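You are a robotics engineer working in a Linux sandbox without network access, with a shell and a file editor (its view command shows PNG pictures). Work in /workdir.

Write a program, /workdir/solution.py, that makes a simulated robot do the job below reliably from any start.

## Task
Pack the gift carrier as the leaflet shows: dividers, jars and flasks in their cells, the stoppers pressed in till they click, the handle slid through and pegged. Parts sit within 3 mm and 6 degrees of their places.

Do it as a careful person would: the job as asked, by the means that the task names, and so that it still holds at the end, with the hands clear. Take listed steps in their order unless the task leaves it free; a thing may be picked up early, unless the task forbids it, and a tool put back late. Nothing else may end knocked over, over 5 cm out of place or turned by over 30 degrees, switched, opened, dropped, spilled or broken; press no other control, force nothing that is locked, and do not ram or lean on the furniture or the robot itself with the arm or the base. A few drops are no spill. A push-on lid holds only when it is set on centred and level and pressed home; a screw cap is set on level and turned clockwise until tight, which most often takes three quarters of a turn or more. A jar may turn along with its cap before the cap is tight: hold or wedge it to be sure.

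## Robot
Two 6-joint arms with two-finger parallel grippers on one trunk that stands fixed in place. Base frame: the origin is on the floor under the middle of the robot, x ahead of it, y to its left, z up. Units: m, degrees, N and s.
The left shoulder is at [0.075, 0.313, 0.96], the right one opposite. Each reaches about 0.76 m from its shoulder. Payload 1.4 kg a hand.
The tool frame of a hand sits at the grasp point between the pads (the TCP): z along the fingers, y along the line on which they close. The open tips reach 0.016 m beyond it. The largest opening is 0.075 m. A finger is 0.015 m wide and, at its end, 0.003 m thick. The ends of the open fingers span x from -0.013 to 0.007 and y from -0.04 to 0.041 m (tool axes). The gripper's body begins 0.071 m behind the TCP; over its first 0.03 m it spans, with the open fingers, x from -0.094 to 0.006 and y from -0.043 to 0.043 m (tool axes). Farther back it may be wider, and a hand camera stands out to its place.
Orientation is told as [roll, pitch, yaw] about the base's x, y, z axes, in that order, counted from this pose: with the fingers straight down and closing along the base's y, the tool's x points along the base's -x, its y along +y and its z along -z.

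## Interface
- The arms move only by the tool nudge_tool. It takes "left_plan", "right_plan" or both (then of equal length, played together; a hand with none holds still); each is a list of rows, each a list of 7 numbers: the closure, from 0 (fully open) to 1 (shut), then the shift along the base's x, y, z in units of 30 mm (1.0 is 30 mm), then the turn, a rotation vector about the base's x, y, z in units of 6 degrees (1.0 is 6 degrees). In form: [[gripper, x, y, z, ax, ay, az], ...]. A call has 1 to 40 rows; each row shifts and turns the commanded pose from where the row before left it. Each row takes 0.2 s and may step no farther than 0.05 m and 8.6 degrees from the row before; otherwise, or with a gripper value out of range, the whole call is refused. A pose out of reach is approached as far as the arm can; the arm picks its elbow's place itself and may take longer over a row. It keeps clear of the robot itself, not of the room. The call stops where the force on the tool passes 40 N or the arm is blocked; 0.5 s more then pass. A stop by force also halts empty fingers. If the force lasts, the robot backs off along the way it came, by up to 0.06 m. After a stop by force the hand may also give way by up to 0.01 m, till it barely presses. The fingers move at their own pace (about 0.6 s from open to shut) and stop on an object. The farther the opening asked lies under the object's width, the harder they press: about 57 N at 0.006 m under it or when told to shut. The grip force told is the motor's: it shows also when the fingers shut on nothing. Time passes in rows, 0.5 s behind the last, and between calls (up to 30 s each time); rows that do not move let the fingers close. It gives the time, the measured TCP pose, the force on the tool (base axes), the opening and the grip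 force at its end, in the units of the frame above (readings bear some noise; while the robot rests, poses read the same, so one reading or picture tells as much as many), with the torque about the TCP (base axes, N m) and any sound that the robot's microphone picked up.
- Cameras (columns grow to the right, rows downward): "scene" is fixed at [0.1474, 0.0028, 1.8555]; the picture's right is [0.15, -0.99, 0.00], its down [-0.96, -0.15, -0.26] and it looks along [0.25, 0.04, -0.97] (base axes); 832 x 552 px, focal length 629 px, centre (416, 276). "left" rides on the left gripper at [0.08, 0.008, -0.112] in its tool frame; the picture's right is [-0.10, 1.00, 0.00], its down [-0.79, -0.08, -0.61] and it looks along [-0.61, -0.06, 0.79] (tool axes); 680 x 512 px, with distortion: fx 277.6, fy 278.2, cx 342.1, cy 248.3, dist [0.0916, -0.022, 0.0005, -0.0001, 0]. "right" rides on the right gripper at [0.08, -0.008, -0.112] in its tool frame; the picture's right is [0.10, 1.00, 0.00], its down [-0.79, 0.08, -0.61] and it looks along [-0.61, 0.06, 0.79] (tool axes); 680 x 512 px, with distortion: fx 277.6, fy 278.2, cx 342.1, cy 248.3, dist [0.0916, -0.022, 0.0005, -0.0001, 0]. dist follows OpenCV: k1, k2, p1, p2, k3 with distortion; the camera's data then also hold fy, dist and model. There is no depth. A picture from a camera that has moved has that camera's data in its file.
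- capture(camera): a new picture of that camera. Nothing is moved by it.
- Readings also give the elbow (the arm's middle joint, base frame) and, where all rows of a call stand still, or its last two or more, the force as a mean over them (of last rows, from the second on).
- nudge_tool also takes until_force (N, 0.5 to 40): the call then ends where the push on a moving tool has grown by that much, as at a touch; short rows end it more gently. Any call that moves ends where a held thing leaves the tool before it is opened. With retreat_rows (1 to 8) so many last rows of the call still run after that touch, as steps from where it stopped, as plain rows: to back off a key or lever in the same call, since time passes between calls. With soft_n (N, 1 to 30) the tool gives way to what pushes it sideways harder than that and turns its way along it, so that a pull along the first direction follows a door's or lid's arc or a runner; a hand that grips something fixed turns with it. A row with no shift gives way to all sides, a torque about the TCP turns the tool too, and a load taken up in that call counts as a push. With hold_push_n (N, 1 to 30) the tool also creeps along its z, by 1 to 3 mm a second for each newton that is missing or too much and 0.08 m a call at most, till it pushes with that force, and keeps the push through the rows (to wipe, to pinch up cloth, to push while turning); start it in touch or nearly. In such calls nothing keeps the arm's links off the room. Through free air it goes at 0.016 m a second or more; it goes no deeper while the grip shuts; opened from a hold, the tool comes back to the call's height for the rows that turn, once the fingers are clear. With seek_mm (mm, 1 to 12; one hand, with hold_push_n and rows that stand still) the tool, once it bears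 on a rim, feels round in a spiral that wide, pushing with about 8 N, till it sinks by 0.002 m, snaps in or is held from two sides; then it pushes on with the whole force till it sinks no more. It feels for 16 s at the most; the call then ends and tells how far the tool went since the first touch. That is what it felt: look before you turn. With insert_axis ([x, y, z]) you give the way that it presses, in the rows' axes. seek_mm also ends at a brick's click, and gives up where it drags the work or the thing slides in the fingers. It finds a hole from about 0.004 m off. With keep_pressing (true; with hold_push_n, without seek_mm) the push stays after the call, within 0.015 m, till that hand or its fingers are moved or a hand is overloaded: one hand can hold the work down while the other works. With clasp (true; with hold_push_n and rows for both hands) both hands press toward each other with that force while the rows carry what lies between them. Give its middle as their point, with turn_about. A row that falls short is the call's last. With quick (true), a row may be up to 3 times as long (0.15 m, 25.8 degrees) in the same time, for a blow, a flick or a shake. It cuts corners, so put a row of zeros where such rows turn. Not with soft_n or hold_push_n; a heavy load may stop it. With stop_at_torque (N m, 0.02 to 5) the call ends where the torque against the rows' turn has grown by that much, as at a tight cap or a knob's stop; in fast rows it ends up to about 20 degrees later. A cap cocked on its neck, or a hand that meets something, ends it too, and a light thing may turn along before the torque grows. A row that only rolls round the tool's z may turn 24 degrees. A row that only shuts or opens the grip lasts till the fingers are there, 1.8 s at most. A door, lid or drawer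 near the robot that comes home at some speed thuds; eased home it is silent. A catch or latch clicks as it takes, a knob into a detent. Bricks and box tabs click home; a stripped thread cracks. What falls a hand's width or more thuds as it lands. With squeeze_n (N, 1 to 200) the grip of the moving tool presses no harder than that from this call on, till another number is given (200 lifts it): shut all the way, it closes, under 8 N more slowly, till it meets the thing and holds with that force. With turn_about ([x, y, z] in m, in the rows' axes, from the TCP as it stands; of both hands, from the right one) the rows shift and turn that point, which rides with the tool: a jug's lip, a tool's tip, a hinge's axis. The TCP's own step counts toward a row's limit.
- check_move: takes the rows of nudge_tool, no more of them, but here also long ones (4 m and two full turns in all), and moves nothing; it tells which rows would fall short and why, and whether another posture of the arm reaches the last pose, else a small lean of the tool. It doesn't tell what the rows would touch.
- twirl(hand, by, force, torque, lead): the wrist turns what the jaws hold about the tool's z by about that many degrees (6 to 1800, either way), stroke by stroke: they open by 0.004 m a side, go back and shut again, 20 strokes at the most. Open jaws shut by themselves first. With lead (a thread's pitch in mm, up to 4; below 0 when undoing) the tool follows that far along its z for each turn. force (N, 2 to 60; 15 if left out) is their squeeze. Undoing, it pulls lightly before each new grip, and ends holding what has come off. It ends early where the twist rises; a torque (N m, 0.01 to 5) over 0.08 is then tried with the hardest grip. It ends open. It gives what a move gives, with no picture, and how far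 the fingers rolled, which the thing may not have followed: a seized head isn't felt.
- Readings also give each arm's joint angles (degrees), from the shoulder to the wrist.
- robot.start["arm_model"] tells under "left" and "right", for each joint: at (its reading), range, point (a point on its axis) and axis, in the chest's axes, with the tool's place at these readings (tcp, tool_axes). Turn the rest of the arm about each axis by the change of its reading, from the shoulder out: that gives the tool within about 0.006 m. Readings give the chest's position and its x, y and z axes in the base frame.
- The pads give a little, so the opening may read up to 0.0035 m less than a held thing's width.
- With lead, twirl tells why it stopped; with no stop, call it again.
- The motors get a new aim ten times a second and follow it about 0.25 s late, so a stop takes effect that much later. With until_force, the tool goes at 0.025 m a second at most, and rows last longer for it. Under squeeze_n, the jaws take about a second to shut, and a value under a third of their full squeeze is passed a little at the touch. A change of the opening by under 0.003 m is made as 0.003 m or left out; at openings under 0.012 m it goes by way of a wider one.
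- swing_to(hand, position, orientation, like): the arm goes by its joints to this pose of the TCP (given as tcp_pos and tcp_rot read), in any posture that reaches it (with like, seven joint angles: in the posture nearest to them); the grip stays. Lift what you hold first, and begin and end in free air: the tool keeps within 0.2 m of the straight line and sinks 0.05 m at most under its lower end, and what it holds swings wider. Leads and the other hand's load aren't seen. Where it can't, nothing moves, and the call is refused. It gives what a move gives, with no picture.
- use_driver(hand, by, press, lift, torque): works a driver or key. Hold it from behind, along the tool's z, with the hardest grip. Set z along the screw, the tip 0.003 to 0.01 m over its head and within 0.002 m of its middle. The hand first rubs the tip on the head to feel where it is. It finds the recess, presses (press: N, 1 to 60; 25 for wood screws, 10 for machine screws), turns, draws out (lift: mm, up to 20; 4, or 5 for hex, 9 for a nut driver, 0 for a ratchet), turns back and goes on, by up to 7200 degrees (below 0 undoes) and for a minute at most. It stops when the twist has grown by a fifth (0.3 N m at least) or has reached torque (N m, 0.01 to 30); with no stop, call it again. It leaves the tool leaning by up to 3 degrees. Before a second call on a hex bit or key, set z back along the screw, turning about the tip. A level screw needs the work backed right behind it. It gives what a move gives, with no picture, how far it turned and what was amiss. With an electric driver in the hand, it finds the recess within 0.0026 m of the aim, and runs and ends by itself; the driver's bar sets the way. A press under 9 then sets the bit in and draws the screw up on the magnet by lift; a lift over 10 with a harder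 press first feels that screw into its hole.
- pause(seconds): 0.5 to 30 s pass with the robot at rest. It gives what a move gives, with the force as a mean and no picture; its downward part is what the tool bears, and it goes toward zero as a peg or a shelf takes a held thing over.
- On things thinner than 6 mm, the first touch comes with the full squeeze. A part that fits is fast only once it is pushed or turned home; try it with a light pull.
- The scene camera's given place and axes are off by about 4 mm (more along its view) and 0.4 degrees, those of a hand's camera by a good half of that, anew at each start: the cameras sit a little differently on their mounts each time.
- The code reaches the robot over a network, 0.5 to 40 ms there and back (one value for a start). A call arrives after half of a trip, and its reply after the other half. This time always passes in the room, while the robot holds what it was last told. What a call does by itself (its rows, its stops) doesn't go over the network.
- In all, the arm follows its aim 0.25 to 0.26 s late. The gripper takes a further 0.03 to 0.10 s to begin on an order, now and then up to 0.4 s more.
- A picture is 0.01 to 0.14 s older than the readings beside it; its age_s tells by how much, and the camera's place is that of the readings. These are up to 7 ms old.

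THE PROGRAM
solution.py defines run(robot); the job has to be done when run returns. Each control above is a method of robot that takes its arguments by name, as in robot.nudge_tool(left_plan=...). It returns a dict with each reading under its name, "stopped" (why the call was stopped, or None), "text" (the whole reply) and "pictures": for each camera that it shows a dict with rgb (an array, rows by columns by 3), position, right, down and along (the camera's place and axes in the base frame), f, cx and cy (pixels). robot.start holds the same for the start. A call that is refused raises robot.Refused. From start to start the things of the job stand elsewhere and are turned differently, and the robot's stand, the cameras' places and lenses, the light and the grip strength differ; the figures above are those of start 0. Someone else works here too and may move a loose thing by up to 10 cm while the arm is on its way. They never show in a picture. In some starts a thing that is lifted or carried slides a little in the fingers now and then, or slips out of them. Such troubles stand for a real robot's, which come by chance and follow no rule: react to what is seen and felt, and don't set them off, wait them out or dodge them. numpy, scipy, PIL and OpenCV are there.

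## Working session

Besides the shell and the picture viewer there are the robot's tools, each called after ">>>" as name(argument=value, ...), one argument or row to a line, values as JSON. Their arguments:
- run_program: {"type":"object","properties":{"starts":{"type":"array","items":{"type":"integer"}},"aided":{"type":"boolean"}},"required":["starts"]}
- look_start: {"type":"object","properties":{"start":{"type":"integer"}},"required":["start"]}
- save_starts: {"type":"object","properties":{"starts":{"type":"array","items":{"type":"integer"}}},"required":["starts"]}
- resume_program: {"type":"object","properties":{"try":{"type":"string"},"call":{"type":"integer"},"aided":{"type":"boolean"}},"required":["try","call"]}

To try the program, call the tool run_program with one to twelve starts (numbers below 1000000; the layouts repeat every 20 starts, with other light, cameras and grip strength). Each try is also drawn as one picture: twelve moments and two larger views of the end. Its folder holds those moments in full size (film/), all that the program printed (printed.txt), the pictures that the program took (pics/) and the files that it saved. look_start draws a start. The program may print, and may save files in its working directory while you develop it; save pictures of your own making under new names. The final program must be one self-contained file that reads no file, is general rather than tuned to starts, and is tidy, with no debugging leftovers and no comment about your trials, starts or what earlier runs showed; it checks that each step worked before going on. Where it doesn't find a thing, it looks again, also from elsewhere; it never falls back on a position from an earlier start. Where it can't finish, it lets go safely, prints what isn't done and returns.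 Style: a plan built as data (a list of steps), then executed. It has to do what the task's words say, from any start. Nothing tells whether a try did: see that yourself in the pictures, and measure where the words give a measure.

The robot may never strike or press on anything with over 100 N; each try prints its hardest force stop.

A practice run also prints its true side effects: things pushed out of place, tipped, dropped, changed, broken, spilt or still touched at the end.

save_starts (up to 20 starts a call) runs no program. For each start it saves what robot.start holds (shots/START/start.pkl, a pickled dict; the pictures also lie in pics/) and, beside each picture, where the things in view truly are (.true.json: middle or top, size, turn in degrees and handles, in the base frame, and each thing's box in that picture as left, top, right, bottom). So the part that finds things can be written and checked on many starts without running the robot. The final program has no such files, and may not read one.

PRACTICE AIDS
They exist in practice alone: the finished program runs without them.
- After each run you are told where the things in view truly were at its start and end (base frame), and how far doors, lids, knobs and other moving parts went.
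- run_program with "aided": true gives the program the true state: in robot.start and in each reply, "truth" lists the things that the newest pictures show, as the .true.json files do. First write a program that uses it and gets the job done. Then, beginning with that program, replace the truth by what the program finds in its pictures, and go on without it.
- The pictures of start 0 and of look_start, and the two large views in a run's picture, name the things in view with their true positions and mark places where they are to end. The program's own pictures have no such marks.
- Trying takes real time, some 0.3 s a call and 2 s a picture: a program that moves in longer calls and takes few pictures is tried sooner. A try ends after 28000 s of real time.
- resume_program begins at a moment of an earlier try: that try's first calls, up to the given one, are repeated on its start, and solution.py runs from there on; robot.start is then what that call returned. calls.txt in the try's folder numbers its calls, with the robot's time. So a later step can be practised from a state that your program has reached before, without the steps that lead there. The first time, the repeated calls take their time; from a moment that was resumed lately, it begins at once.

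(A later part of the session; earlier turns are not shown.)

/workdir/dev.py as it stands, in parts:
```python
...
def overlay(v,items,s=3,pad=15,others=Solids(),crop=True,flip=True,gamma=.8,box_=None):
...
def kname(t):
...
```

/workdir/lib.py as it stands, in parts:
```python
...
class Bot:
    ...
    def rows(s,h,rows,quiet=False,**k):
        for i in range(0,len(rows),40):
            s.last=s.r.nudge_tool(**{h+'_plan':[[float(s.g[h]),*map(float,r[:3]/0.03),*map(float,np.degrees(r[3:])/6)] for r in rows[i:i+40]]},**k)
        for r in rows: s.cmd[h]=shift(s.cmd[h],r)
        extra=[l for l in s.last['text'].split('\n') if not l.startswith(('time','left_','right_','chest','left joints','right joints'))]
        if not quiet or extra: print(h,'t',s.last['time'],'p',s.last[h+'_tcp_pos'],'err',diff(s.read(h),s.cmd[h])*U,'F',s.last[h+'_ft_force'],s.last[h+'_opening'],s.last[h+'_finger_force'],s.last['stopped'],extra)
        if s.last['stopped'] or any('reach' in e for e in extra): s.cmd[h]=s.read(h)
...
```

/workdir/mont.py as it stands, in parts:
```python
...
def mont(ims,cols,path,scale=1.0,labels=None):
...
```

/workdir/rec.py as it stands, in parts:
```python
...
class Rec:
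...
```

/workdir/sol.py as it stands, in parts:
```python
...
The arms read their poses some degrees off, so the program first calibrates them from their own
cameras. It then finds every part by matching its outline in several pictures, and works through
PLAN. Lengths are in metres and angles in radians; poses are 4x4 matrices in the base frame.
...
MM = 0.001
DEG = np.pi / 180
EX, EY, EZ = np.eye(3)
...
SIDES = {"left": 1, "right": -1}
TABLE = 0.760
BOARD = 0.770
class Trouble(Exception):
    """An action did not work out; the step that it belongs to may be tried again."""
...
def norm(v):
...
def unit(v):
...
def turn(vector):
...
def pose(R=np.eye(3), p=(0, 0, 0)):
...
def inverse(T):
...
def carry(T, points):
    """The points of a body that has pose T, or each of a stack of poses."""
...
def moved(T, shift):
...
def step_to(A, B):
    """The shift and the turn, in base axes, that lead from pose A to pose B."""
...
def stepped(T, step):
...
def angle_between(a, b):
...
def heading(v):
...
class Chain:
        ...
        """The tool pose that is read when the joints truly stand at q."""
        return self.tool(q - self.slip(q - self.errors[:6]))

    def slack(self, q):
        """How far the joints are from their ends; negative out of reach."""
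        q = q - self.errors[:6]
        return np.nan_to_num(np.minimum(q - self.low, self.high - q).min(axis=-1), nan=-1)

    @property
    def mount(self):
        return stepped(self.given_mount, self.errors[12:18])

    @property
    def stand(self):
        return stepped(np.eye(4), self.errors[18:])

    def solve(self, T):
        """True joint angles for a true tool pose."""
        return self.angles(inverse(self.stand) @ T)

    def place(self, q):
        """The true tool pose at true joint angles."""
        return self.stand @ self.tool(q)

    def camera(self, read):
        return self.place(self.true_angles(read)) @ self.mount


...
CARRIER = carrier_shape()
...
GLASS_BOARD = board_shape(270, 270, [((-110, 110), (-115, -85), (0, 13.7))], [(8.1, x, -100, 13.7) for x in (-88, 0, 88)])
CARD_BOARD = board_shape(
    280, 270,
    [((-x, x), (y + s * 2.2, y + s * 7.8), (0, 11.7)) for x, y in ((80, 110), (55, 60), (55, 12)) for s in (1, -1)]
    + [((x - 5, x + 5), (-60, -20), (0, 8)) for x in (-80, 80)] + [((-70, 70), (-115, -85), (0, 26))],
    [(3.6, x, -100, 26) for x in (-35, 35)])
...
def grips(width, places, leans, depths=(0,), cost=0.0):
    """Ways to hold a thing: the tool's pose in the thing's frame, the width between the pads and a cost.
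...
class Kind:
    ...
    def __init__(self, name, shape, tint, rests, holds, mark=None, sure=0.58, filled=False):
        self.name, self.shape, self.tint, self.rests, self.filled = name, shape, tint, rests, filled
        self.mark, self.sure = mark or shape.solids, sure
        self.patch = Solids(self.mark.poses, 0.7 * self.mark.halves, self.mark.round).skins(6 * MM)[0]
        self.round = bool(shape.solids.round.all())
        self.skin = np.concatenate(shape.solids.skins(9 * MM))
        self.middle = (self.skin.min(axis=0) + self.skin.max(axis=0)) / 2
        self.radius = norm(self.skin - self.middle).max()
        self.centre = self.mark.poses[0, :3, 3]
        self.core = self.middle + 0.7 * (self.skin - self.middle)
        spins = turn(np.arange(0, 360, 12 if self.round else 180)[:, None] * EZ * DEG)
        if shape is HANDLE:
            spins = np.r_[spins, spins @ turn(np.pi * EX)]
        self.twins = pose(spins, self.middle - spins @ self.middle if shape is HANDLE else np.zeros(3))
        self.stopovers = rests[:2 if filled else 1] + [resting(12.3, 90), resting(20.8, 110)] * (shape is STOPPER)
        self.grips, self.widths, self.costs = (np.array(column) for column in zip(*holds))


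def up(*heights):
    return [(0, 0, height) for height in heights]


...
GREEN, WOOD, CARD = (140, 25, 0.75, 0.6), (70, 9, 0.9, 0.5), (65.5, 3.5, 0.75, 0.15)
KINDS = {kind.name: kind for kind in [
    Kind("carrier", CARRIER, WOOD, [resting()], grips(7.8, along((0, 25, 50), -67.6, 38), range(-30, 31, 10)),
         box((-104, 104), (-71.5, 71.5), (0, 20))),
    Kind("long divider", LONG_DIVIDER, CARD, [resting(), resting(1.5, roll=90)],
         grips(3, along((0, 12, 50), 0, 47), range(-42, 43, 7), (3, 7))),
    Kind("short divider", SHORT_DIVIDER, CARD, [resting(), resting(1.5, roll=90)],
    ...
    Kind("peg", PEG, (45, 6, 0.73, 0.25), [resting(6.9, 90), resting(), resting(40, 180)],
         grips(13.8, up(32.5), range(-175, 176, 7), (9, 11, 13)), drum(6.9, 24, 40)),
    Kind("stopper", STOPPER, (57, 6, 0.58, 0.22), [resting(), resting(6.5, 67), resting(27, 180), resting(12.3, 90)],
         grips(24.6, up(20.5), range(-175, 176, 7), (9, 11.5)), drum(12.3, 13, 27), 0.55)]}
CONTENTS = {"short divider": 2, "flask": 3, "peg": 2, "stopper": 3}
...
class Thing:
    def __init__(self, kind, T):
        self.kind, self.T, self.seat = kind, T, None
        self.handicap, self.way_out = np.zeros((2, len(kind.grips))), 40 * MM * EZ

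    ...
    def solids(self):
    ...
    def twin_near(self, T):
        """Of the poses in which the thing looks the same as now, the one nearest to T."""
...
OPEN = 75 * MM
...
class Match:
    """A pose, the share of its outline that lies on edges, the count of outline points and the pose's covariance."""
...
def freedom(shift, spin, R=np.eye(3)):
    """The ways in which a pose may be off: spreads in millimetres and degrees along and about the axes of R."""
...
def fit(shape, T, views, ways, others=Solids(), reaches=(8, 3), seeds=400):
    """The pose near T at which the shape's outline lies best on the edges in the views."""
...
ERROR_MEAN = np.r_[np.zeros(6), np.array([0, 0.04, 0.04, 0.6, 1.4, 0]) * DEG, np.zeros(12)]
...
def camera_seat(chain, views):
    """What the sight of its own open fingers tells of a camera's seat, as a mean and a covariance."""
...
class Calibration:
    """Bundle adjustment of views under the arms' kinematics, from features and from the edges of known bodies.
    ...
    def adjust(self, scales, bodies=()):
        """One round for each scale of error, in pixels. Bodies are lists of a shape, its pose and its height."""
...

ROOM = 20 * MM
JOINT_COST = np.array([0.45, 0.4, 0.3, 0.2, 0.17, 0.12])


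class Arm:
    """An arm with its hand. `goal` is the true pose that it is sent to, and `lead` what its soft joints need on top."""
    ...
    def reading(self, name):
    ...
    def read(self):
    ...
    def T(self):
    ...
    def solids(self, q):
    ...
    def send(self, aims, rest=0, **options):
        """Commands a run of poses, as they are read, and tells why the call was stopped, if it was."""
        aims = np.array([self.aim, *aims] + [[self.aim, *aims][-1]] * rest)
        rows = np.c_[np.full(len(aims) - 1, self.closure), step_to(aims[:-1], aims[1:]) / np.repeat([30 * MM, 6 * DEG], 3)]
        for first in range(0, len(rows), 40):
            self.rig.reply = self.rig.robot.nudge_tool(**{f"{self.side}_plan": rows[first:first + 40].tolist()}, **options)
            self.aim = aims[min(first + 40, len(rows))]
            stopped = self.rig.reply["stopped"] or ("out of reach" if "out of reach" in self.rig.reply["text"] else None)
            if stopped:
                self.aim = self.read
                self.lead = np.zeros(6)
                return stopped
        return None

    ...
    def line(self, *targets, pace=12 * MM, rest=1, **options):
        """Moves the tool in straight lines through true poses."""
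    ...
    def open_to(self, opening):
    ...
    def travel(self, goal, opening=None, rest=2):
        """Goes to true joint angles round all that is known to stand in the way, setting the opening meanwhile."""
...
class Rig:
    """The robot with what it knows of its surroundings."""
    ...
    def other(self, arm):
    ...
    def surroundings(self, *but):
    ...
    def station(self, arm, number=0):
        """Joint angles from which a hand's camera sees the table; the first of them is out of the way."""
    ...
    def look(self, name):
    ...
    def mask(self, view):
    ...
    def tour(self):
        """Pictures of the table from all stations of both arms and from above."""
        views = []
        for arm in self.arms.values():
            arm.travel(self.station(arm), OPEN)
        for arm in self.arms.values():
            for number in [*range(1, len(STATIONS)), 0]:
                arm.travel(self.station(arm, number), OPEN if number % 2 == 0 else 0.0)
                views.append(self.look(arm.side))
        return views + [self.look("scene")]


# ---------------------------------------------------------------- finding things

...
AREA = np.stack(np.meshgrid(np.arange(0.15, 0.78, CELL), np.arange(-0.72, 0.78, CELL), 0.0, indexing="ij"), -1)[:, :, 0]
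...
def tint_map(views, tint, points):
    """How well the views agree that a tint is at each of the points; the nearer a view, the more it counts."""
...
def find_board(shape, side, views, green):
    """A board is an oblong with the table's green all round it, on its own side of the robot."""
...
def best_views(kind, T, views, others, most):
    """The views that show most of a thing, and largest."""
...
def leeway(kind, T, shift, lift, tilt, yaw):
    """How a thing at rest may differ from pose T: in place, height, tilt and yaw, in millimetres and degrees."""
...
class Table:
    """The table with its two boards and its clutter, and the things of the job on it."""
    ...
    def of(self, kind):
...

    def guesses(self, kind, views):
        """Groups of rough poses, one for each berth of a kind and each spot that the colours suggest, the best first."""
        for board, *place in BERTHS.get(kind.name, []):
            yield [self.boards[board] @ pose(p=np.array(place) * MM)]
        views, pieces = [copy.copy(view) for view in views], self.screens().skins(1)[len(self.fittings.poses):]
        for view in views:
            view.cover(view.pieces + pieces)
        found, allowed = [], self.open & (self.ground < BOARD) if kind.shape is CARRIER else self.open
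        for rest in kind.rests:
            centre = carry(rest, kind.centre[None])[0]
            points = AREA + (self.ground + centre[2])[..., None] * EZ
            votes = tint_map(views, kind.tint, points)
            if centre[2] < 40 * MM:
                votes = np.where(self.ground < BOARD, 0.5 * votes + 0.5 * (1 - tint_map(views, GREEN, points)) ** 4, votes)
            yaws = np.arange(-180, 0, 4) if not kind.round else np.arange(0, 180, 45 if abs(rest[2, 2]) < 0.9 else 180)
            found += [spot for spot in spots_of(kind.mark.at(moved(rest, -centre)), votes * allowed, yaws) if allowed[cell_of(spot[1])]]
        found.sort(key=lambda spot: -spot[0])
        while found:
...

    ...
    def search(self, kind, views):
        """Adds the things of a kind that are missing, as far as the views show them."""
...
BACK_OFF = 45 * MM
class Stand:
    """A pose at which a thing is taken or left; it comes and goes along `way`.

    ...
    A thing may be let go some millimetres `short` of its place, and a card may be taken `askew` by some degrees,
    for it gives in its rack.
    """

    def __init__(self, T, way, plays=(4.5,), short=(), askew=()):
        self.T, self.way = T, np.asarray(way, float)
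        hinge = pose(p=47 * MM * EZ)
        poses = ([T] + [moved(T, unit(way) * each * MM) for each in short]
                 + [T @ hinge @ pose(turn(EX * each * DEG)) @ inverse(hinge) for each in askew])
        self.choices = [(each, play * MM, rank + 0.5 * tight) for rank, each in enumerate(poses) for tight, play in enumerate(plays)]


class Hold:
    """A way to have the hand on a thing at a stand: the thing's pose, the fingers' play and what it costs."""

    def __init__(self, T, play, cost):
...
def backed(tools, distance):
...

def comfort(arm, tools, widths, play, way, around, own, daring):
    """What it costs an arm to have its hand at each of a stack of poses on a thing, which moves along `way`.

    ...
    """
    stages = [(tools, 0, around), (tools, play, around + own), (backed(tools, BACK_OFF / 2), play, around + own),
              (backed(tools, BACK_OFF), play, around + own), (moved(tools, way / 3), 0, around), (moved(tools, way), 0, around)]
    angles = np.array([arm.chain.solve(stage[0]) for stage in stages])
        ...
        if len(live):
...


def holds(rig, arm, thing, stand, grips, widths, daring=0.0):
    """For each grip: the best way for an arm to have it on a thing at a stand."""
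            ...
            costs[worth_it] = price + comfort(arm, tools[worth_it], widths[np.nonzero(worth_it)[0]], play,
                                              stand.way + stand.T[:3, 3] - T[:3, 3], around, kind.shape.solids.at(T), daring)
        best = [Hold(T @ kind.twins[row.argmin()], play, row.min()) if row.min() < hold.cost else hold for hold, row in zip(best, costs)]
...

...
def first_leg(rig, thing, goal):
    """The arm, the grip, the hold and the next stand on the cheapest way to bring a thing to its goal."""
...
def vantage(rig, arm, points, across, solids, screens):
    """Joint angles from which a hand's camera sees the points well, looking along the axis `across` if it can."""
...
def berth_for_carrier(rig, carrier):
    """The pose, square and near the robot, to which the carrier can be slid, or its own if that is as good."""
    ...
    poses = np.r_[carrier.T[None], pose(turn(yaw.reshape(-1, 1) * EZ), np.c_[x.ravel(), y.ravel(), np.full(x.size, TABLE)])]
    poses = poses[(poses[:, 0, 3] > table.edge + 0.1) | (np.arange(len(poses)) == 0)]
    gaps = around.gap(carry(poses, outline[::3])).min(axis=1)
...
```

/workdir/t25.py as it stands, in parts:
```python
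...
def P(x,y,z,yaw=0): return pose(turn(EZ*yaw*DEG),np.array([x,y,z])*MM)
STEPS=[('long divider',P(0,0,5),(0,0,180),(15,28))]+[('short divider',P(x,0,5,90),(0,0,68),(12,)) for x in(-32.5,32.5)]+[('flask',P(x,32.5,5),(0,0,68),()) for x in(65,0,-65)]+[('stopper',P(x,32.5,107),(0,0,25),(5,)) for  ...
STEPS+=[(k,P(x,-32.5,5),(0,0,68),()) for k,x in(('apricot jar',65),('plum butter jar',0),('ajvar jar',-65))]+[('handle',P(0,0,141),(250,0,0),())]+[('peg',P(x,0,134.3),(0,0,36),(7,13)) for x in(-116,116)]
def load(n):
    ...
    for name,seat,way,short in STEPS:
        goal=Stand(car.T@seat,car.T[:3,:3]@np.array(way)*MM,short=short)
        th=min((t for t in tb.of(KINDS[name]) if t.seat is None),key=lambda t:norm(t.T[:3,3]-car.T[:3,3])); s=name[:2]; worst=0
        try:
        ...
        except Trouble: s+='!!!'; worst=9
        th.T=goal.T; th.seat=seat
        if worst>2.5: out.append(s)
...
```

View /workdir/v/m.png

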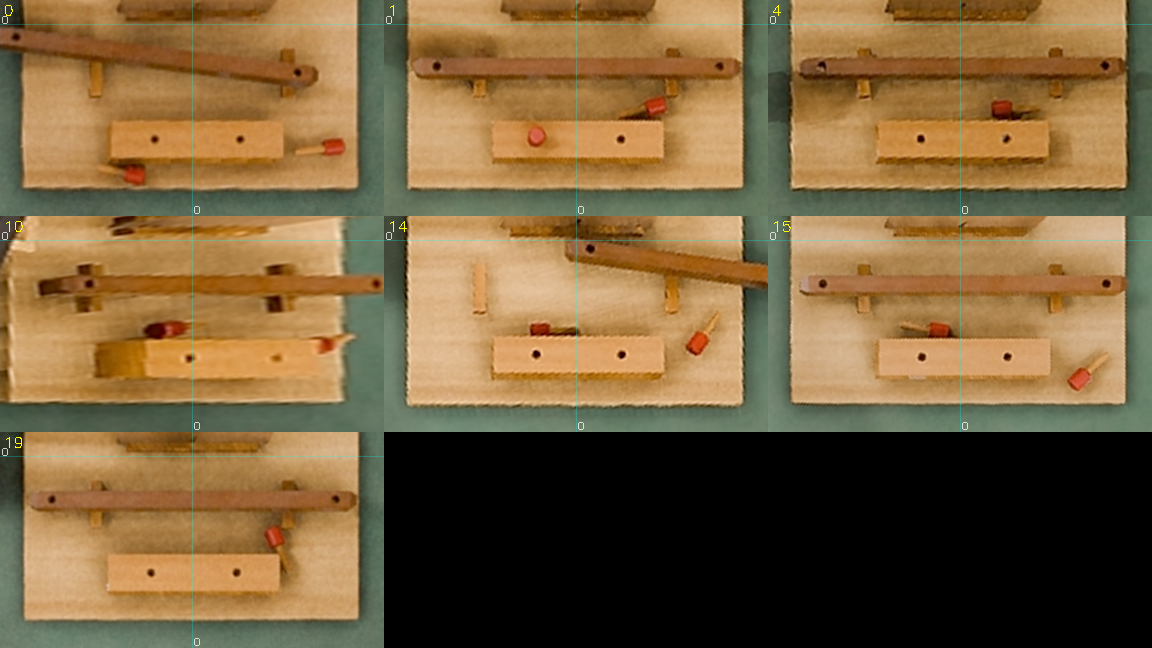

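```bash
cd /workdir && export OMP_NUM_THREADS=1; python - <<'EOF'
s=open('src/e_parts.py').read()
s=s.replace('''def up(*heights):''','''def end_to_end(length):
    """Ways to hold a small round thing by both its ends."""
    across = pose(turn(EX * 90 * DEG), EZ * length / 2 * MM)
    return [(across @ grip, *rest) for grip, *rest in grips(length, up(0), [0], (10, 12.5), cost=1)]


def up(*heights):''')
s=s.replace("(9, 11, 13)), drum","(9, 11, 13)) + end_to_end(40), drum").replace("(9, 11.5)), drum","(9, 11.5)) + end_to_end(27), drum")
s=s.replace("rests[:2 if filled else 1] +","rests[:2 if filled else 0 if tint is CARD else 1] +")
s=s.replace("self.kind, self.T, self.seat = kind, T, None","self.kind, self.T, self.step = kind, T, None")
open('src/e_parts.py','w').write(s)

s=open('src/k_plan.py').read()
s=s.replace('''    for it gives in its rack.
    """

    def __init__(self, T, way, plays=(4.5,), short=(), askew=()):
        self.T, self.way = T, np.asarray(way, float)
''','''    for it gives in its rack. At the far end of its way it is turned by `swing` degrees.
    """

    def __init__(self, T, way, plays=(4.5,), short=(), askew=(), swing=0):
        self.T, self.way, self.swing = T, np.asarray(way, float), swing
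''').replace('''for tight, play in enumerate(plays)]
''','''for tight, play in enumerate(plays)]

    def lift(self, T, side):
        """The motion that takes a thing from one of the choices to the far end of its way."""
        return pose(turn(EZ * self.swing * SIDES[side] * DEG), self.T[:3, 3] + self.way) @ pose(p=-T[:3, 3])
''')
s=s.replace("play, way, around, own, daring):","play, lift, around, own, daring):").replace("which moves along `way`.","which comes or goes by the motion `lift`.")
s=s.replace("    stages = [(tools, 0, around),","    far = lift @ tools\n    stages = [(tools, 0, around),").replace("(moved(tools, way / 3), 0, around), (moved(tools, way), 0, around)]","(moved(tools, (far - tools)[:, :3, 3] / 3), 0, around), (far, 0, around)]")
s=s.replace("stand.way + stand.T[:3, 3] - T[:3, 3], around","stand.lift(T, arm.side), around").replace("table.edge + 0.1)","table.edge + 0.088)")
open('src/k_plan.py','w').write(s)

s=open('src/h_arm.py').read()
s=s.replace('''            self.aim = aims[min(first + 40, len(rows))]
            stopped = self.rig.reply["stopped"] or ("out of reach" if "out of reach" in self.rig.reply["text"] else None)
            if stopped:
                self.aim = self.read
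                self.lead = np.zeros(6)
                return stopped
''','''            sent = aims[first:first + 41]
            self.aim = sent[-1]
            if self.held:
                self.held.T = self.T @ self.grip
            stopped = self.rig.reply["stopped"] or ("out of reach" if "out of reach" in self.rig.reply["text"] else None)
            if stopped:
                passed = stepped(sent[:-1], step_to(sent[:-1], sent[1:]) * np.linspace(0, 1, 20)[:, None, None]).reshape(-1, 4, 4)
                self.aim = passed[norm((passed - self.read)[:, :3, 3]).argmin()] if TOUCHED in stopped else self.read
                self.lead = step_to(self.read, self.aim)
                return stopped
''').replace("ROOM = 20 * MM\n",'ROOM = 20 * MM\nTOUCHED = "as much as was asked"\n')
open('src/h_arm.py','w').write(s)

s=open('src/i_rig.py').read()
s+='''    def calibrate(self, views):
        """Works out the errors of the arms and cameras from the views of a tour, and with them the table."""
        chains = {side: arm.chain for side, arm in self.arms.items()}
        seats = {side: camera_seat(chain, [view for view in views if view.name == side]) for side, chain in chains.items()}
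        for side, chain in chains.items():
            chain.errors = np.r_[ERROR_MEAN[:12], seats[side][0], np.zeros(6)]
        for view in views[:-1]:
            view.T = chains[view.name].camera(view.hands[view.name][0])
            self.mask(view)
        calibration = Calibration(chains, views, seats)
        calibration.adjust([30, 30, 20, 10, 10, 5, 5, 3, 2, 2, 1, 1, 0.7, 0.7, 0.5])
        green = tint_map(views, GREEN, AREA + BOARD * EZ)
        boards = [[shape, find_board(shape, side, views, green).T, BOARD] for shape, side in ((GLASS_BOARD, 1), (CARD_BOARD, -1))]
        calibration.adjust([4, 4, 3, 3, 2, 2, 1.5, 1.5, 1, 1, 1, 1], boards)
        for view in views:
            self.mask(view)
        self.overhead = views[-1].T
        self.table = Table(views, [T for _, T, _ in boards], calibration.points[calibration.sure])

    def park(self, arm):
        if norm(arm.q - self.station(arm)) > 10 * DEG:
            arm.travel(self.station(arm), None if arm.held else OPEN, rest=0)


'''
s=s.replace('''[self.look("scene")]


    def calibrate''','''[self.look("scene")]

    def calibrate''')
open('src/i_rig.py','w').write(s)

s=open('src/j_find.py').read()
s=s.replace('''    def guesses(self''','''    @property
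    def carrier(self):
        return self.of(KINDS["carrier"])[0]

    def put(self, thing, T):
        """Notes a thing's new pose; what is packed moves with the carrier."""
        for packed in self.things:
            if packed.step and thing.kind.shape is CARRIER:
                packed.T = T @ inverse(thing.T) @ packed.T
        thing.T = T

    def guesses(self''')
open('src/j_find.py','w').write(s)
EOF
cat > src/l_sight.py <<'EOF'
# ---------------------------------------------------------------- keeping track of things

class Lost(Trouble):
    """A thing is not where it was thought to be."""


def best_fit(rig, thing, views, ways, wider):
    """The match of a thing near its known pose, or `wider` times as far off if that is clearly better."""
    kind, screens = thing.kind, rig.table.screens(thing)
    near = fit(kind.shape, thing.T, views, ways, screens, (8, 4, 2))
    far = fit(kind.shape, thing.T, views, ways * wider, screens, (24, 12, 6, 3, 2), 1500)
    match = far if far.score > near.score + 0.05 else near
    if match.score < kind.sure - 0.17:
        raise Lost(f"the {kind.name} is not where it was")
    return match


def locate(rig, thing, views, shift=1.5, lift=0.7, tilt=None):
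    """Updates the pose of a thing at rest."""
    spin = 50 / (thing.kind.radius / MM)
    ways = leeway(thing.kind, thing.T, shift, lift, spin / 2 if tilt is None else tilt, spin)
    rig.table.put(thing, best_fit(rig, thing, views, ways, 3).T)


def anchor(rig, views):
    """Updates the carrier's pose, and makes each view agree with it."""
    carrier = rig.table.carrier
    locate(rig, carrier, views, lift=0.1, tilt=0.02)
    for view in views:
        ways = freedom(1.2, 0.3)
        ways[:3] += np.cross(view.T[:3, 3] - carrier.T[:3, 3], ways[3:].T).T
        match = fit(CARRIER, carrier.T, [view], ways, rig.table.screens(carrier), (5, 3, 2))
        view.T = carrier.T @ inverse(match.T) @ view.T


def gauge(rig, arm, views):
    """Updates how the held thing lies in the hand, from the hand's own view and any others."""
    thing, tool = arm.held, views[0].T @ inverse(arm.chain.mount)
    thing.T = tool @ arm.seat
    ways = freedom((1.5, 0.7, 1.5), (1, 2, 1), tool[:3, :3])
    if thing.kind.round:
        ways[3:] -= np.outer(thing.T[:3, 2], thing.T[:3, 2] @ ways[3:])
    ways[:3] += np.cross(carry(tool, 8 * MM * EZ[None])[0] - thing.T[:3, 3], ways[3:].T).T
    thing.T = best_fit(rig, thing, views, ways, 3).T
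    arm.seat, arm.grip = inverse(tool) @ thing.T, inverse(arm.T) @ thing.T


def survey(rig):
    """Looks over the whole table, and finds anew whatever is not where it was."""
    views = rig.tour()
    if rig.table is None:
        rig.calibrate(views)
    table = rig.table
    for thing in list(table.things):
        try:
            locate(rig, thing, best_views(thing.kind, thing.T, views, table.screens(thing), 8))
        except Lost:
            table.things.remove(thing)
    for kind in KINDS.values():
        table.search(kind, views)


EOF
cat > src/m_skill.py <<'EOF'
# ---------------------------------------------------------------- handling things

def expect(stopped, what):
    if stopped:
        raise Trouble(f"{what}: {stopped}")


def pick(rig, arm, thing, grip, hold):
    """Looks at a thing from close by and takes hold of it."""
    kind, width = thing.kind, thing.kind.widths[grip]
    rig.park(rig.other(arm))
    on_thing = inverse(thing.T) @ hold.T @ kind.grips[grip]
    arm.travel(arm.chain.solve(backed(thing.T @ on_thing, BACK_OFF)), min(width + 2 * hold.play, OPEN))
    locate(rig, thing, [rig.look(arm.side)])
    tool = thing.T @ on_thing
    expect(arm.settle(backed(tool, 22 * MM), within=1.5 * MM), f"nearing the {kind.name}")
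    expect(arm.settle(tool, within=1.2 * MM), f"nearing the {kind.name}")
    arm.open_to(0)
    if abs(arm.opening - width) > 4 * MM or arm.opening < 1 * MM:
        arm.open_to(min(width + 2 * hold.play, OPEN))
        arm.line(backed(tool, BACK_OFF))
        raise Lost(f"the fingers missed the {kind.name}")
    arm.held, arm.seat = thing, inverse(kind.grips[grip])
    arm.grip, thing.step = arm.seat, None
    thing.T = arm.T @ arm.grip


def let_go(arm, play):
    arm.held = None
    arm.open_to(min(arm.opening + 2 * play + 1 * MM, OPEN))
    arm.line(backed(arm.goal, BACK_OFF), rest=2)


def best_hold(rig, arm, stand):
    for daring in (0, 3 * MM):
        hold = holds(rig, arm, arm.held, stand, inverse(arm.grip)[None], np.array([arm.opening]), daring)[0]
        if np.isfinite(hold.cost):
            return hold
    raise Trouble(f"the {arm.held.kind.name} cannot be set down as it lies in the hand")


def hover(rig, arm, stand):
    hold = best_hold(rig, arm, stand)
    arm.travel(arm.chain.solve(stand.lift(hold.T, arm.side) @ hold.T @ inverse(arm.grip)))
    return hold


def put_down(rig, arm, stand):
    thing = arm.held
    hold = hover(rig, arm, stand)
    gauge(rig, arm, [rig.look(arm.side)])
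    tool, middle = hold.T @ inverse(arm.grip), carry(arm.grip, thing.kind.middle[None])[0]
    expect(arm.settle(moved(tool, 6 * MM * EZ), middle, 1.5 * MM), f"lowering the {thing.kind.name}")
    arm.line(moved(tool, -2 * MM * EZ), pace=3 * MM, until_force=10)
    let_go(arm, hold.play)
    thing.T = hold.T
    locate(rig, thing, [rig.look(arm.side)])


def fetch(rig, thing, goal):
    """Takes a thing in a grip in which it can be brought to its goal, putting it down on the way if need be."""
    for _ in range(4):
        arm, grip, hold, stand = first_leg(rig, thing, goal)
        pick(rig, arm, thing, grip, hold)
        expect(arm.line(moved(arm.goal, thing.way_out)), f"lifting the {thing.kind.name}")
        thing.way_out = 40 * MM * EZ
        if stand is goal:
            return arm
        put_down(rig, arm, stand)
    raise Trouble(f"no good grip on the {thing.kind.name}")


def draw_near(rig):
    """Slides the carrier to where both arms reach it well."""
    carrier = rig.table.carrier
    berth = berth_for_carrier(rig, carrier)
    if berth is None:
        return
    carrier.way_out, start = 1 * MM * EZ, carrier.T
    arm, grip, hold, _ = first_leg(rig, carrier, Stand(berth, carrier.way_out))
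    pick(rig, arm, carrier, grip, hold)
    tool = berth @ inverse(carrier.twin_near(start)) @ arm.goal
    stopped = arm.line(tool, pace=8 * MM, rest=2)
    let_go(arm, 5 * MM)
    carrier.T = pose(turn(EZ * heading(carrier.twin_near(berth)[:3, 0])), np.r_[carrier.T[:2, 3], TABLE])
    locate(rig, carrier, [rig.look(arm.side), rig.look("scene")], 3, 0.1, 0.02)
    expect(stopped, "sliding the carrier")


def watch(rig, arm, focus, ahead):
    """Has the other hand's camera look at some points, from beyond the poses `ahead` of the busy arm."""
    watcher = rig.other(arm)
    busy = sum((arm.solids(q) for q in arm.chain.solve(ahead) if np.isfinite(q).all()), arm.solids(arm.q))
    screens = rig.table.screens(arm.held) + arm.solids(arm.chain.solve(ahead[0]))
    watcher.travel(vantage(rig, watcher, focus, ahead[0][:3, 1], rig.surroundings() + busy, screens), OPEN)


def both_views(rig, arm):
    views = [rig.look(arm.side), rig.look(rig.other(arm).side)]
    anchor(rig, views)
    return views


def insert(rig, arm, step):
    """Brings the held thing to its seat, checking with both cameras before each narrow place."""
    thing, table = arm.held, rig.table
    stand = step.stand(table)
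    hold = hover(rig, arm, stand)
    spin = pose(stand.T[:3, :3].T @ hold.T[:3, :3])
    spin = moved(spin, (thing.kind.middle - spin[:3, :3] @ thing.kind.middle))
    short, out = norm((hold.T @ inverse(spin) - stand.T)[:3, 3]), unit(stand.way)
    depth = thing.kind.skin @ hold.T[:3, :3].T @ out
    front = thing.kind.skin[depth < depth.min() + 25 * MM]
    tip = thing.kind.skin[depth < depth.min() + 1 * MM].mean(axis=0)

    def tool(distance):
        return moved(step.place(table) @ spin, out * distance) @ inverse(arm.grip)

    for gate in np.array(step.gates) * MM:
        ahead = np.array([tool(gate), tool((gate + short) / 2), tool(short), backed(tool(short), BACK_OFF)])
        watch(rig, arm, carry(ahead[0] @ arm.grip, front), ahead)
        for attempt in range(4):
            views = both_views(rig, arm)
            if step.host(table) is not table.carrier:
                locate(rig, step.host(table), views, 0.7, 0.3, 0.2)
            gauge(rig, arm, views)
            point = carry(arm.grip, tip[None])
            miss = (carry(tool(gate), point) - carry(arm.T, point))[0]
            if abs(miss @ out) < 3 * MM and norm(np.cross(miss, out)) < step.within * MM:
                break
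            expect(arm.settle(tool(gate), point[0], 0.6 * step.within * MM), f"lining up the {thing.kind.name}")
    stopped = arm.line(tool(short - 1 * MM), pace=5 * MM, until_force=14, rest=2)
    left = (thing.middle - carry(step.place(table), thing.kind.middle[None])[0]) @ out
    print("  left", left * 1000, stopped)
    let_go(arm, hold.play)
    thing.T, thing.step = step.place(table) @ spin, step
    locate(rig, thing, both_views(rig, arm), 1.5, 3, 1)


EOF
cat > src/n_job.py <<'EOF'
# ---------------------------------------------------------------- the job

class Step:
    """One part to pack. Its `seat` and its `way` out are given in the carrier's frame, in millimetres.

    It is checked at the `gates`, distances from the seat, to lie `within` so much of its line. It sits `on` the part of
    an earlier step, or else in the carrier itself.
    """

    def __init__(self, name, seat, way, gates, within=1.2, yaw=0, on=None, short=(), swing=0):
        self.kind, self.seat, self.way = KINDS[name], pose(turn(EZ * yaw * DEG), np.array(seat) * MM), np.array(way) * MM
        self.gates, self.within, self.on, self.short, self.swing = gates, within, on, short, swing

    def part(self, table):
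        return next((thing for thing in table.things if thing.step is self), None)

    def host(self, table):
        return self.on.part(table) if self.on else table.carrier

    def place(self, table):
        """Where the part has to end."""
        if not self.on:
            return table.carrier.T @ self.seat
        return self.host(table).twin_near(self.on.place(table)) @ inverse(self.on.seat) @ self.seat

    def stand(self, table):
        return Stand(self.place(table), table.carrier.T[:3, :3] @ self.way, short=self.short, swing=self.swing)


FLASKS = [Step("flask", (x, 32.5, 5), (0, 0, 68), [60]) for x in (65, 0, -65)]
BAR = Step("handle", (0, 0, 141), (255, 0, 0), [243, 43])
PLAN = [
    Step("long divider", (0, 0, 5), (0, 0, 56), [49], short=(15, 28), swing=22),
    *[Step("short divider", (x, 0, 5), (0, 0, 68), [60], yaw=90, short=(12,)) for x in (-32.5, 32.5)],
    *FLASKS,
    *[Step("stopper", (flask.seat[0, 3] / MM, 32.5, 107), (0, 0, 28), [16], 0.8, on=flask, short=(5,)) for flask in FLASKS],
    *[Step(name, (x, -32.5, 5), (0, 0, 68), [60]) for name, x in (("ajvar jar", -65), ("plum butter jar", 0), ("apricot jar", 65))],
    BAR,
    *[Step("peg", (x, 0, 135), (0, 0, 38), [27], 0.8, on=BAR, short=(7, 13)) for x in (-116, 116)]]


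def pack(rig, step):
    table = rig.table
    loose = [thing for thing in table.of(step.kind) if not thing.step]
    if not loose:
        raise Lost(f"no {step.kind.name} is in sight")
    thing = min(loose, key=lambda each: each.T[0, 3] + 0.1 * (each.T[2, 2] < 0.9))
    insert(rig, fetch(rig, thing, step.stand(table)), step)
EOF
./build.sh
cat > solution.py <<'EOF'
import sys; sys.path.insert(0,'/workdir')
from harness import run
EOF
cat > harness.py <<'EOF'
"""development only: checkpoints, logs and overlays round sol.py"""
import pickle,time,json,os,copyreg,traceback,sol
from sol import *
from dev import overlay,mont,U,kname
from rec import Rec
def _kind(n): return KINDS[n]
def _step(i): return PLAN[i]
copyreg.pickle(Kind,lambda k:(_kind,(k.name,))); copyreg.pickle(Step,lambda s:(_step,(PLAN.index(s),)))
LOG=[]; OUT=None; S=dict(tag='',n=0,ims=[],lab=[])
def say(*a): print('%4d'%S['r'].n,*a,file=OUT,flush=True)
def f1(v): return ' '.join('%.1f'%x for x in np.ravel(v))
def flush():
    if S['ims']: mont(S['ims'],6,'ov_%s.jpg'%S['tag'],labels=S['lab'])
    S['ims']=[]; S['lab']=[]
def hook():
    bf=sol.best_fit
    def best_fit(rig,thing,views,ways,wider):
        T0=thing.T
        try: m=bf(rig,thing,views,ways,wider); bad=None
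        except Lost as e: m=Match(T0); bad=e
        c=thing.kind.middle[None]; d=np.r_[(carry(m.T,c)-carry(T0,c))[0],step_to(T0,m.T)[3:]]*U
        say('   fit',thing.kind.name,''.join(v.name[0] for v in views),'%.2f n%d'%(m.score,m.count),'d',f1(d))
        if (thing.kind.shape is not CARRIER or bad or len(views)==1) and len(views)<4:
            for v in views:
                try: S['ims'].append(overlay(v,[(thing.kind.shape,m.T)],others=rig.table.screens(thing),pad=25,box_=260)); S['lab'].append('%d %s %.2f'%(S['r'].n,v.name[0],m.score))
                except Exception: pass
        if bad: raise bad
        return m
    sol.best_fit=best_fit
    snd=Arm.send
    def send(self,aims,rest=0,**o):
        a0=self.aim; r=snd(self,aims,rest,**o); rep=self.rig.reply
        LOG.append(dict(side=self.side,n=S['r'].n,a0=a0,aims=np.array(aims),aim=self.aim,read=self.read,rest=rest,o=o,held=self.held and self.held.kind.name,F=self.reading('ft_force'),stopped=r))
        extra=[l for l in rep['text'].split('\n') if any(w in l.lower() for w in('sound','heard','click','thud','short','slip','left the'))]
        if r or o or extra: say('   send',self.side[0],o,'->',r,extra,'F',f1(self.reading('ft_force')))
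        return r
    Arm.send=send
    stl=Arm.settle
    def settle(self,target,point=np.zeros(3),*a,**k):
        n=S['r'].n; r=stl(self,target,point,*a,**k)
        say('   settle',self.side[0],'calls',S['r'].n-n,'miss',f1((carry(target,point[None])-carry(self.T,point[None]))*1000),'spin',f1(step_to(self.T,target)[3:]/DEG),'lead',f1(self.lead*U)); return r
    Arm.settle=settle
    pk=sol.pick
    def pick(rig,arm,thing,grip,hold):
        G=thing.kind.grips[grip]; say(' pick',thing.kind.name,arm.side,'at',f1(thing.middle*1000),'up %.2f'%thing.T[2,2],'grip',f1(G[:3,3]*1000),'lean %.0f'%(np.arctan2(-G[0,2],-G[2,2])/DEG),'tilt %.0f cost %.1f play %.1f'%(angle_between((hold.T@G)[:3,2],-EZ)/DEG,hold.cost,hold.play*1000))
        pk(rig,arm,thing,grip,hold); say('   opening %.1f'%(arm.opening*1000),arm.reading('finger_force'))
    sol.pick=pick
def save(rig,k):
    r,rep=rig.robot,rig.reply; rig.robot=None; rig.reply={a:b for a,b in rep.items() if a!='pictures'}
    pickle.dump((rig,k,r.n),open('ck%d.pkl'%k,'wb')); rig.robot=r; pickle.dump(LOG,open('log.pkl','wb'))
def report(rig,step):
    t=step.part(rig.table)
    if t is None: return 'no part'
    C=rig.table.carrier.T; want=carry(step.seat,t.kind.middle[None])[0]; s='mine '+f1((carry(inverse(C),t.middle[None])[0]-want)*1000)
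    tr=S['r'].truth
    if tr:
        c=[u for u in tr if 'gift' in u['name']]; us=[u for u in tr if kname(u)==t.kind.name]
        if c and us:
            Ct=pose(turn(EZ*c[0]['yaw']*DEG),np.array(c[0]['centre'])-[0,0,.086]); e=min(((carry(inverse(Ct),np.array([u['centre']]))[0]-want,u['tilt']) for u in us),key=lambda x:norm(x[0])); s+=' | true '+f1(e[0]*1000)+' tilt %d'%e[1]
    return s
def run(robot):
    global OUT
    OUT=open('dev.txt','w'); cfg=json.load(open('/workdir/cfg.json')); r=S['r']=Rec(robot); hook(); t0=time.time(); first=-2
    if robot.start['time']>1:
        rig,first,r.n=pickle.load(open(cfg['ck'],'rb')); rig.robot=r; rig.reply=dict(rig.reply,**{k:v for k,v in robot.start.items() if k!='pictures'})
    else: rig=Rig(r)
    try:
        if cfg.get('script'): exec(open(cfg['script']).read(),dict(globals(),rig=rig)); return
        for k in range(first,min(cfg.get('until',99),len(PLAN))):
            S['tag']=str(k); say('STEP',k,PLAN[k].kind.name if k>=0 else '')
            if k==-2: sol.survey(rig)
            elif k==-1: sol.draw_near(rig)
            else: sol.pack(rig,PLAN[k])
            flush(); save(rig,k+1); line='done %d call %d t %.0f real %.0f %s'%(k,r.n,rig.reply['time'],time.time()-t0,report(rig,PLAN[k]) if k>=0 else ''); say(line); print(line)
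    except Exception as e:
        say(traceback.format_exc()); print('FAILED',S['tag'],repr(e))
    finally: flush(); pickle.dump(LOG,open('log.pkl','wb'))
EOF
echo '{"until": 6}' > cfg.json; python -c "import harness"; sed -i 's/t.seat is None/t.step is None/; s/th.seat=seat/th.step=1/; s/(0,0,180),(15,28)/(0,0,56),(15,28)/; s/short=short)/short=short,swing=22*("long" in name))/' t25.py; (python t25.py 0 1 13 14 > a.txt 2>&1 &  python t25.py 10 15 17 19 > b.txt 2>&1; wait); cat a.txt b.txt
```

```text
0 8s peR37(9)/63(3)
1 13s loR12(3)/7(2) stL12(2)/78(2)>L18(1)/77(3) peR18(2)/15(1)>R13(1)/77(3)
13 2s peR33(1)/56(3)
14 6s peR6(1)/30(1)>L41(2)/49(2) peR28(1)/63(3)
10 14s stL29(3)/30(1)>L34(1)/56(2) peR6(1)/6(0)>L34(1)/56(3) peR28(1)/63(3)
15 7s flL15(0)/18(1)>R35(1)/56(1) plL17(1)/77(2)>L14(0)/14(0) pe!!! peR36(2)/56(3)
17 2s plL37(2)/77(3) peR33(1)/56(3) peR4(1)/84(3)
19 7s peR7(2)/30(1)>L41(2)/49(2) peR28(1)/63(3)
```

```bash
cd /workdir; ls; wc -l src/*; cat build.sh; cat harness.py; cat cfg.json; cat solution.py
```

```text
__pycache__
a.txt
b.txt
build.sh
cfg.json
data
dev.py
fake.py
fitkin.py
harness.py
inst16.pkl
k2.py
kin.py
lib.py
mont.py
pics
rec.py
runs
sfm.py
shots
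sol.py
solution.py
src
start0
t1.py
t10.py
t11.py
t12.py
t13.py
t14.py
t15.py
t16.py
t17.py
t18.py
t19.py
t2.py
t20.py
t21.py
t22.py
t23.py
t24.py
t25.py
t26.py
t27.py
t3.py
t4.py
t5.py
t6.py
t7.py
t8.py
t9.py
v
   95 src/a_base.py
  118 src/b_chain.py
   54 src/c_view.py
  165 src/d_shape.py
  228 src/e_parts.py
   99 src/f_fit.py
  163 src/g_calib.py
  188 src/h_arm.py
   94 src/i_rig.py
  200 src/j_find.py
  162 src/k_plan.py
   62 src/l_sight.py
  139 src/m_skill.py
   48 src/n_job.py
 1815 total
#!/bin/bash
cd /workdir; cat src/[a-z]_*.py > sol.py
"""development only: checkpoints, logs and overlays round sol.py"""
import pickle,time,json,os,copyreg,traceback,sol
from sol import *
from dev import overlay,mont,U,kname
from rec import Rec
def _kind(n): return KINDS[n]
def _step(i): return PLAN[i]
copyreg.pickle(Kind,lambda k:(_kind,(k.name,))); copyreg.pickle(Step,lambda s:(_step,(PLAN.index(s),)))
LOG=[]; OUT=None; S=dict(tag='',n=0,ims=[],lab=[])
def say(*a): print('%4d'%S['r'].n,*a,file=OUT,flush=True)
def f1(v): return ' '.join('%.1f'%x for x in np.ravel(v))
def flush():
    if S['ims']: mont(S['ims'],6,'ov_%s.jpg'%S['tag'],labels=S['lab'])
    S['ims']=[]; S['lab']=[]
def hook():
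    bf=sol.best_fit
    def best_fit(rig,thing,views,ways,wider):
        T0=thing.T
        try: m=bf(rig,thing,views,ways,wider); bad=None
        except Lost as e: m=Match(T0); bad=e
        c=thing.kind.middle[None]; d=np.r_[(carry(m.T,c)-carry(T0,c))[0],step_to(T0,m.T)[3:]]*U
        say('   fit',thing.kind.name,''.join(v.name[0] for v in views),'%.2f n%d'%(m.score,m.count),'d',f1(d))
        if (thing.kind.shape is not CARRIER or bad or len(views)==1) and len(views)<4:
            for v in views:
                try: S['ims'].append(overlay(v,[(thing.kind.shape,m.T)],others=rig.table.screens(thing),pad=25,box_=260)); S['lab'].append('%d %s %.2f'%(S['r'].n,v.name[0],m.score))
                except Exception: pass
        if bad: raise bad
        return m
    sol.best_fit=best_fit
    snd=Arm.send
    def send(self,aims,rest=0,**o):
        a0=self.aim; r=snd(self,aims,rest,**o); rep=self.rig.reply
        LOG.append(dict(side=self.side,n=S['r'].n,a0=a0,aims=np.array(aims),aim=self.aim,read=self.read,rest=rest,o=o,held=self.held and self.held.kind.name,F=self.reading('ft_force'),stopped=r))
        extra=[l for l in rep['text'].split('\n') if any(w in l.lower() for w in('sound','heard','click','thud','short','slip','left the'))]
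        if r or o or extra: say('   send',self.side[0],o,'->',r,extra,'F',f1(self.reading('ft_force')))
        return r
    Arm.send=send
    stl=Arm.settle
    def settle(self,target,point=np.zeros(3),*a,**k):
        n=S['r'].n; r=stl(self,target,point,*a,**k)
        say('   settle',self.side[0],'calls',S['r'].n-n,'miss',f1((carry(target,point[None])-carry(self.T,point[None]))*1000),'spin',f1(step_to(self.T,target)[3:]/DEG),'lead',f1(self.lead*U)); return r
    Arm.settle=settle
    pk=sol.pick
    def pick(rig,arm,thing,grip,hold):
        G=thing.kind.grips[grip]; say(' pick',thing.kind.name,arm.side,'at',f1(thing.middle*1000),'up %.2f'%thing.T[2,2],'grip',f1(G[:3,3]*1000),'lean %.0f'%(np.arctan2(-G[0,2],-G[2,2])/DEG),'tilt %.0f cost %.1f play %.1f'%(angle_between((hold.T@G)[:3,2],-EZ)/DEG,hold.cost,hold.play*1000))
        pk(rig,arm,thing,grip,hold); say('   opening %.1f'%(arm.opening*1000),arm.reading('finger_force'))
    sol.pick=pick
def save(rig,k):
    r,rep=rig.robot,rig.reply; rig.robot=None; rig.reply={a:b for a,b in rep.items() if a!='pictures'}
    pickle.dump((rig,k,r.n),open('ck%d.pkl'%k,'wb')); rig.robot=r; pickle.dump(LOG,open('log.pkl','wb'))
def report(rig,step):
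    t=step.part(rig.table)
    if t is None: return 'no part'
    C=rig.table.carrier.T; want=carry(step.seat,t.kind.middle[None])[0]; s='mine '+f1((carry(inverse(C),t.middle[None])[0]-want)*1000)
    tr=S['r'].truth
    if tr:
        c=[u for u in tr if 'gift' in u['name']]; us=[u for u in tr if kname(u)==t.kind.name]
        if c and us:
            Ct=pose(turn(EZ*c[0]['yaw']*DEG),np.array(c[0]['centre'])-[0,0,.086]); e=min(((carry(inverse(Ct),np.array([u['centre']]))[0]-want,u['tilt']) for u in us),key=lambda x:norm(x[0])); s+=' | true '+f1(e[0]*1000)+' tilt %d'%e[1]
    return s
def run(robot):
    global OUT
    OUT=open('dev.txt','w'); cfg=json.load(open('/workdir/cfg.json')); r=S['r']=Rec(robot); hook(); t0=time.time(); first=-2
    if robot.start['time']>1:
        rig,first,r.n=pickle.load(open(cfg['ck'],'rb')); rig.robot=r; rig.reply=dict(rig.reply,**{k:v for k,v in robot.start.items() if k!='pictures'})
    else: rig=Rig(r)
    try:
        if cfg.get('script'): exec(open(cfg['script']).read(),dict(globals(),rig=rig)); return
        for k in range(first,min(cfg.get('until',99),len(PLAN))):
            S['tag']=str(k); say('STEP',k,PLAN[k].kind.name if k>=0 else '')
            if k==-2: sol.survey(rig)
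            elif k==-1: sol.draw_near(rig)
            else: sol.pack(rig,PLAN[k])
            flush(); save(rig,k+1); line='done %d call %d t %.0f real %.0f %s'%(k,r.n,rig.reply['time'],time.time()-t0,report(rig,PLAN[k]) if k>=0 else ''); say(line); print(line)
    except Exception as e:
        say(traceback.format_exc()); print('FAILED',S['tag'],repr(e))
    finally: flush(); pickle.dump(LOG,open('log.pkl','wb'))
{"until": 6}
import sys; sys.path.insert(0,'/workdir')
from harness import run
```

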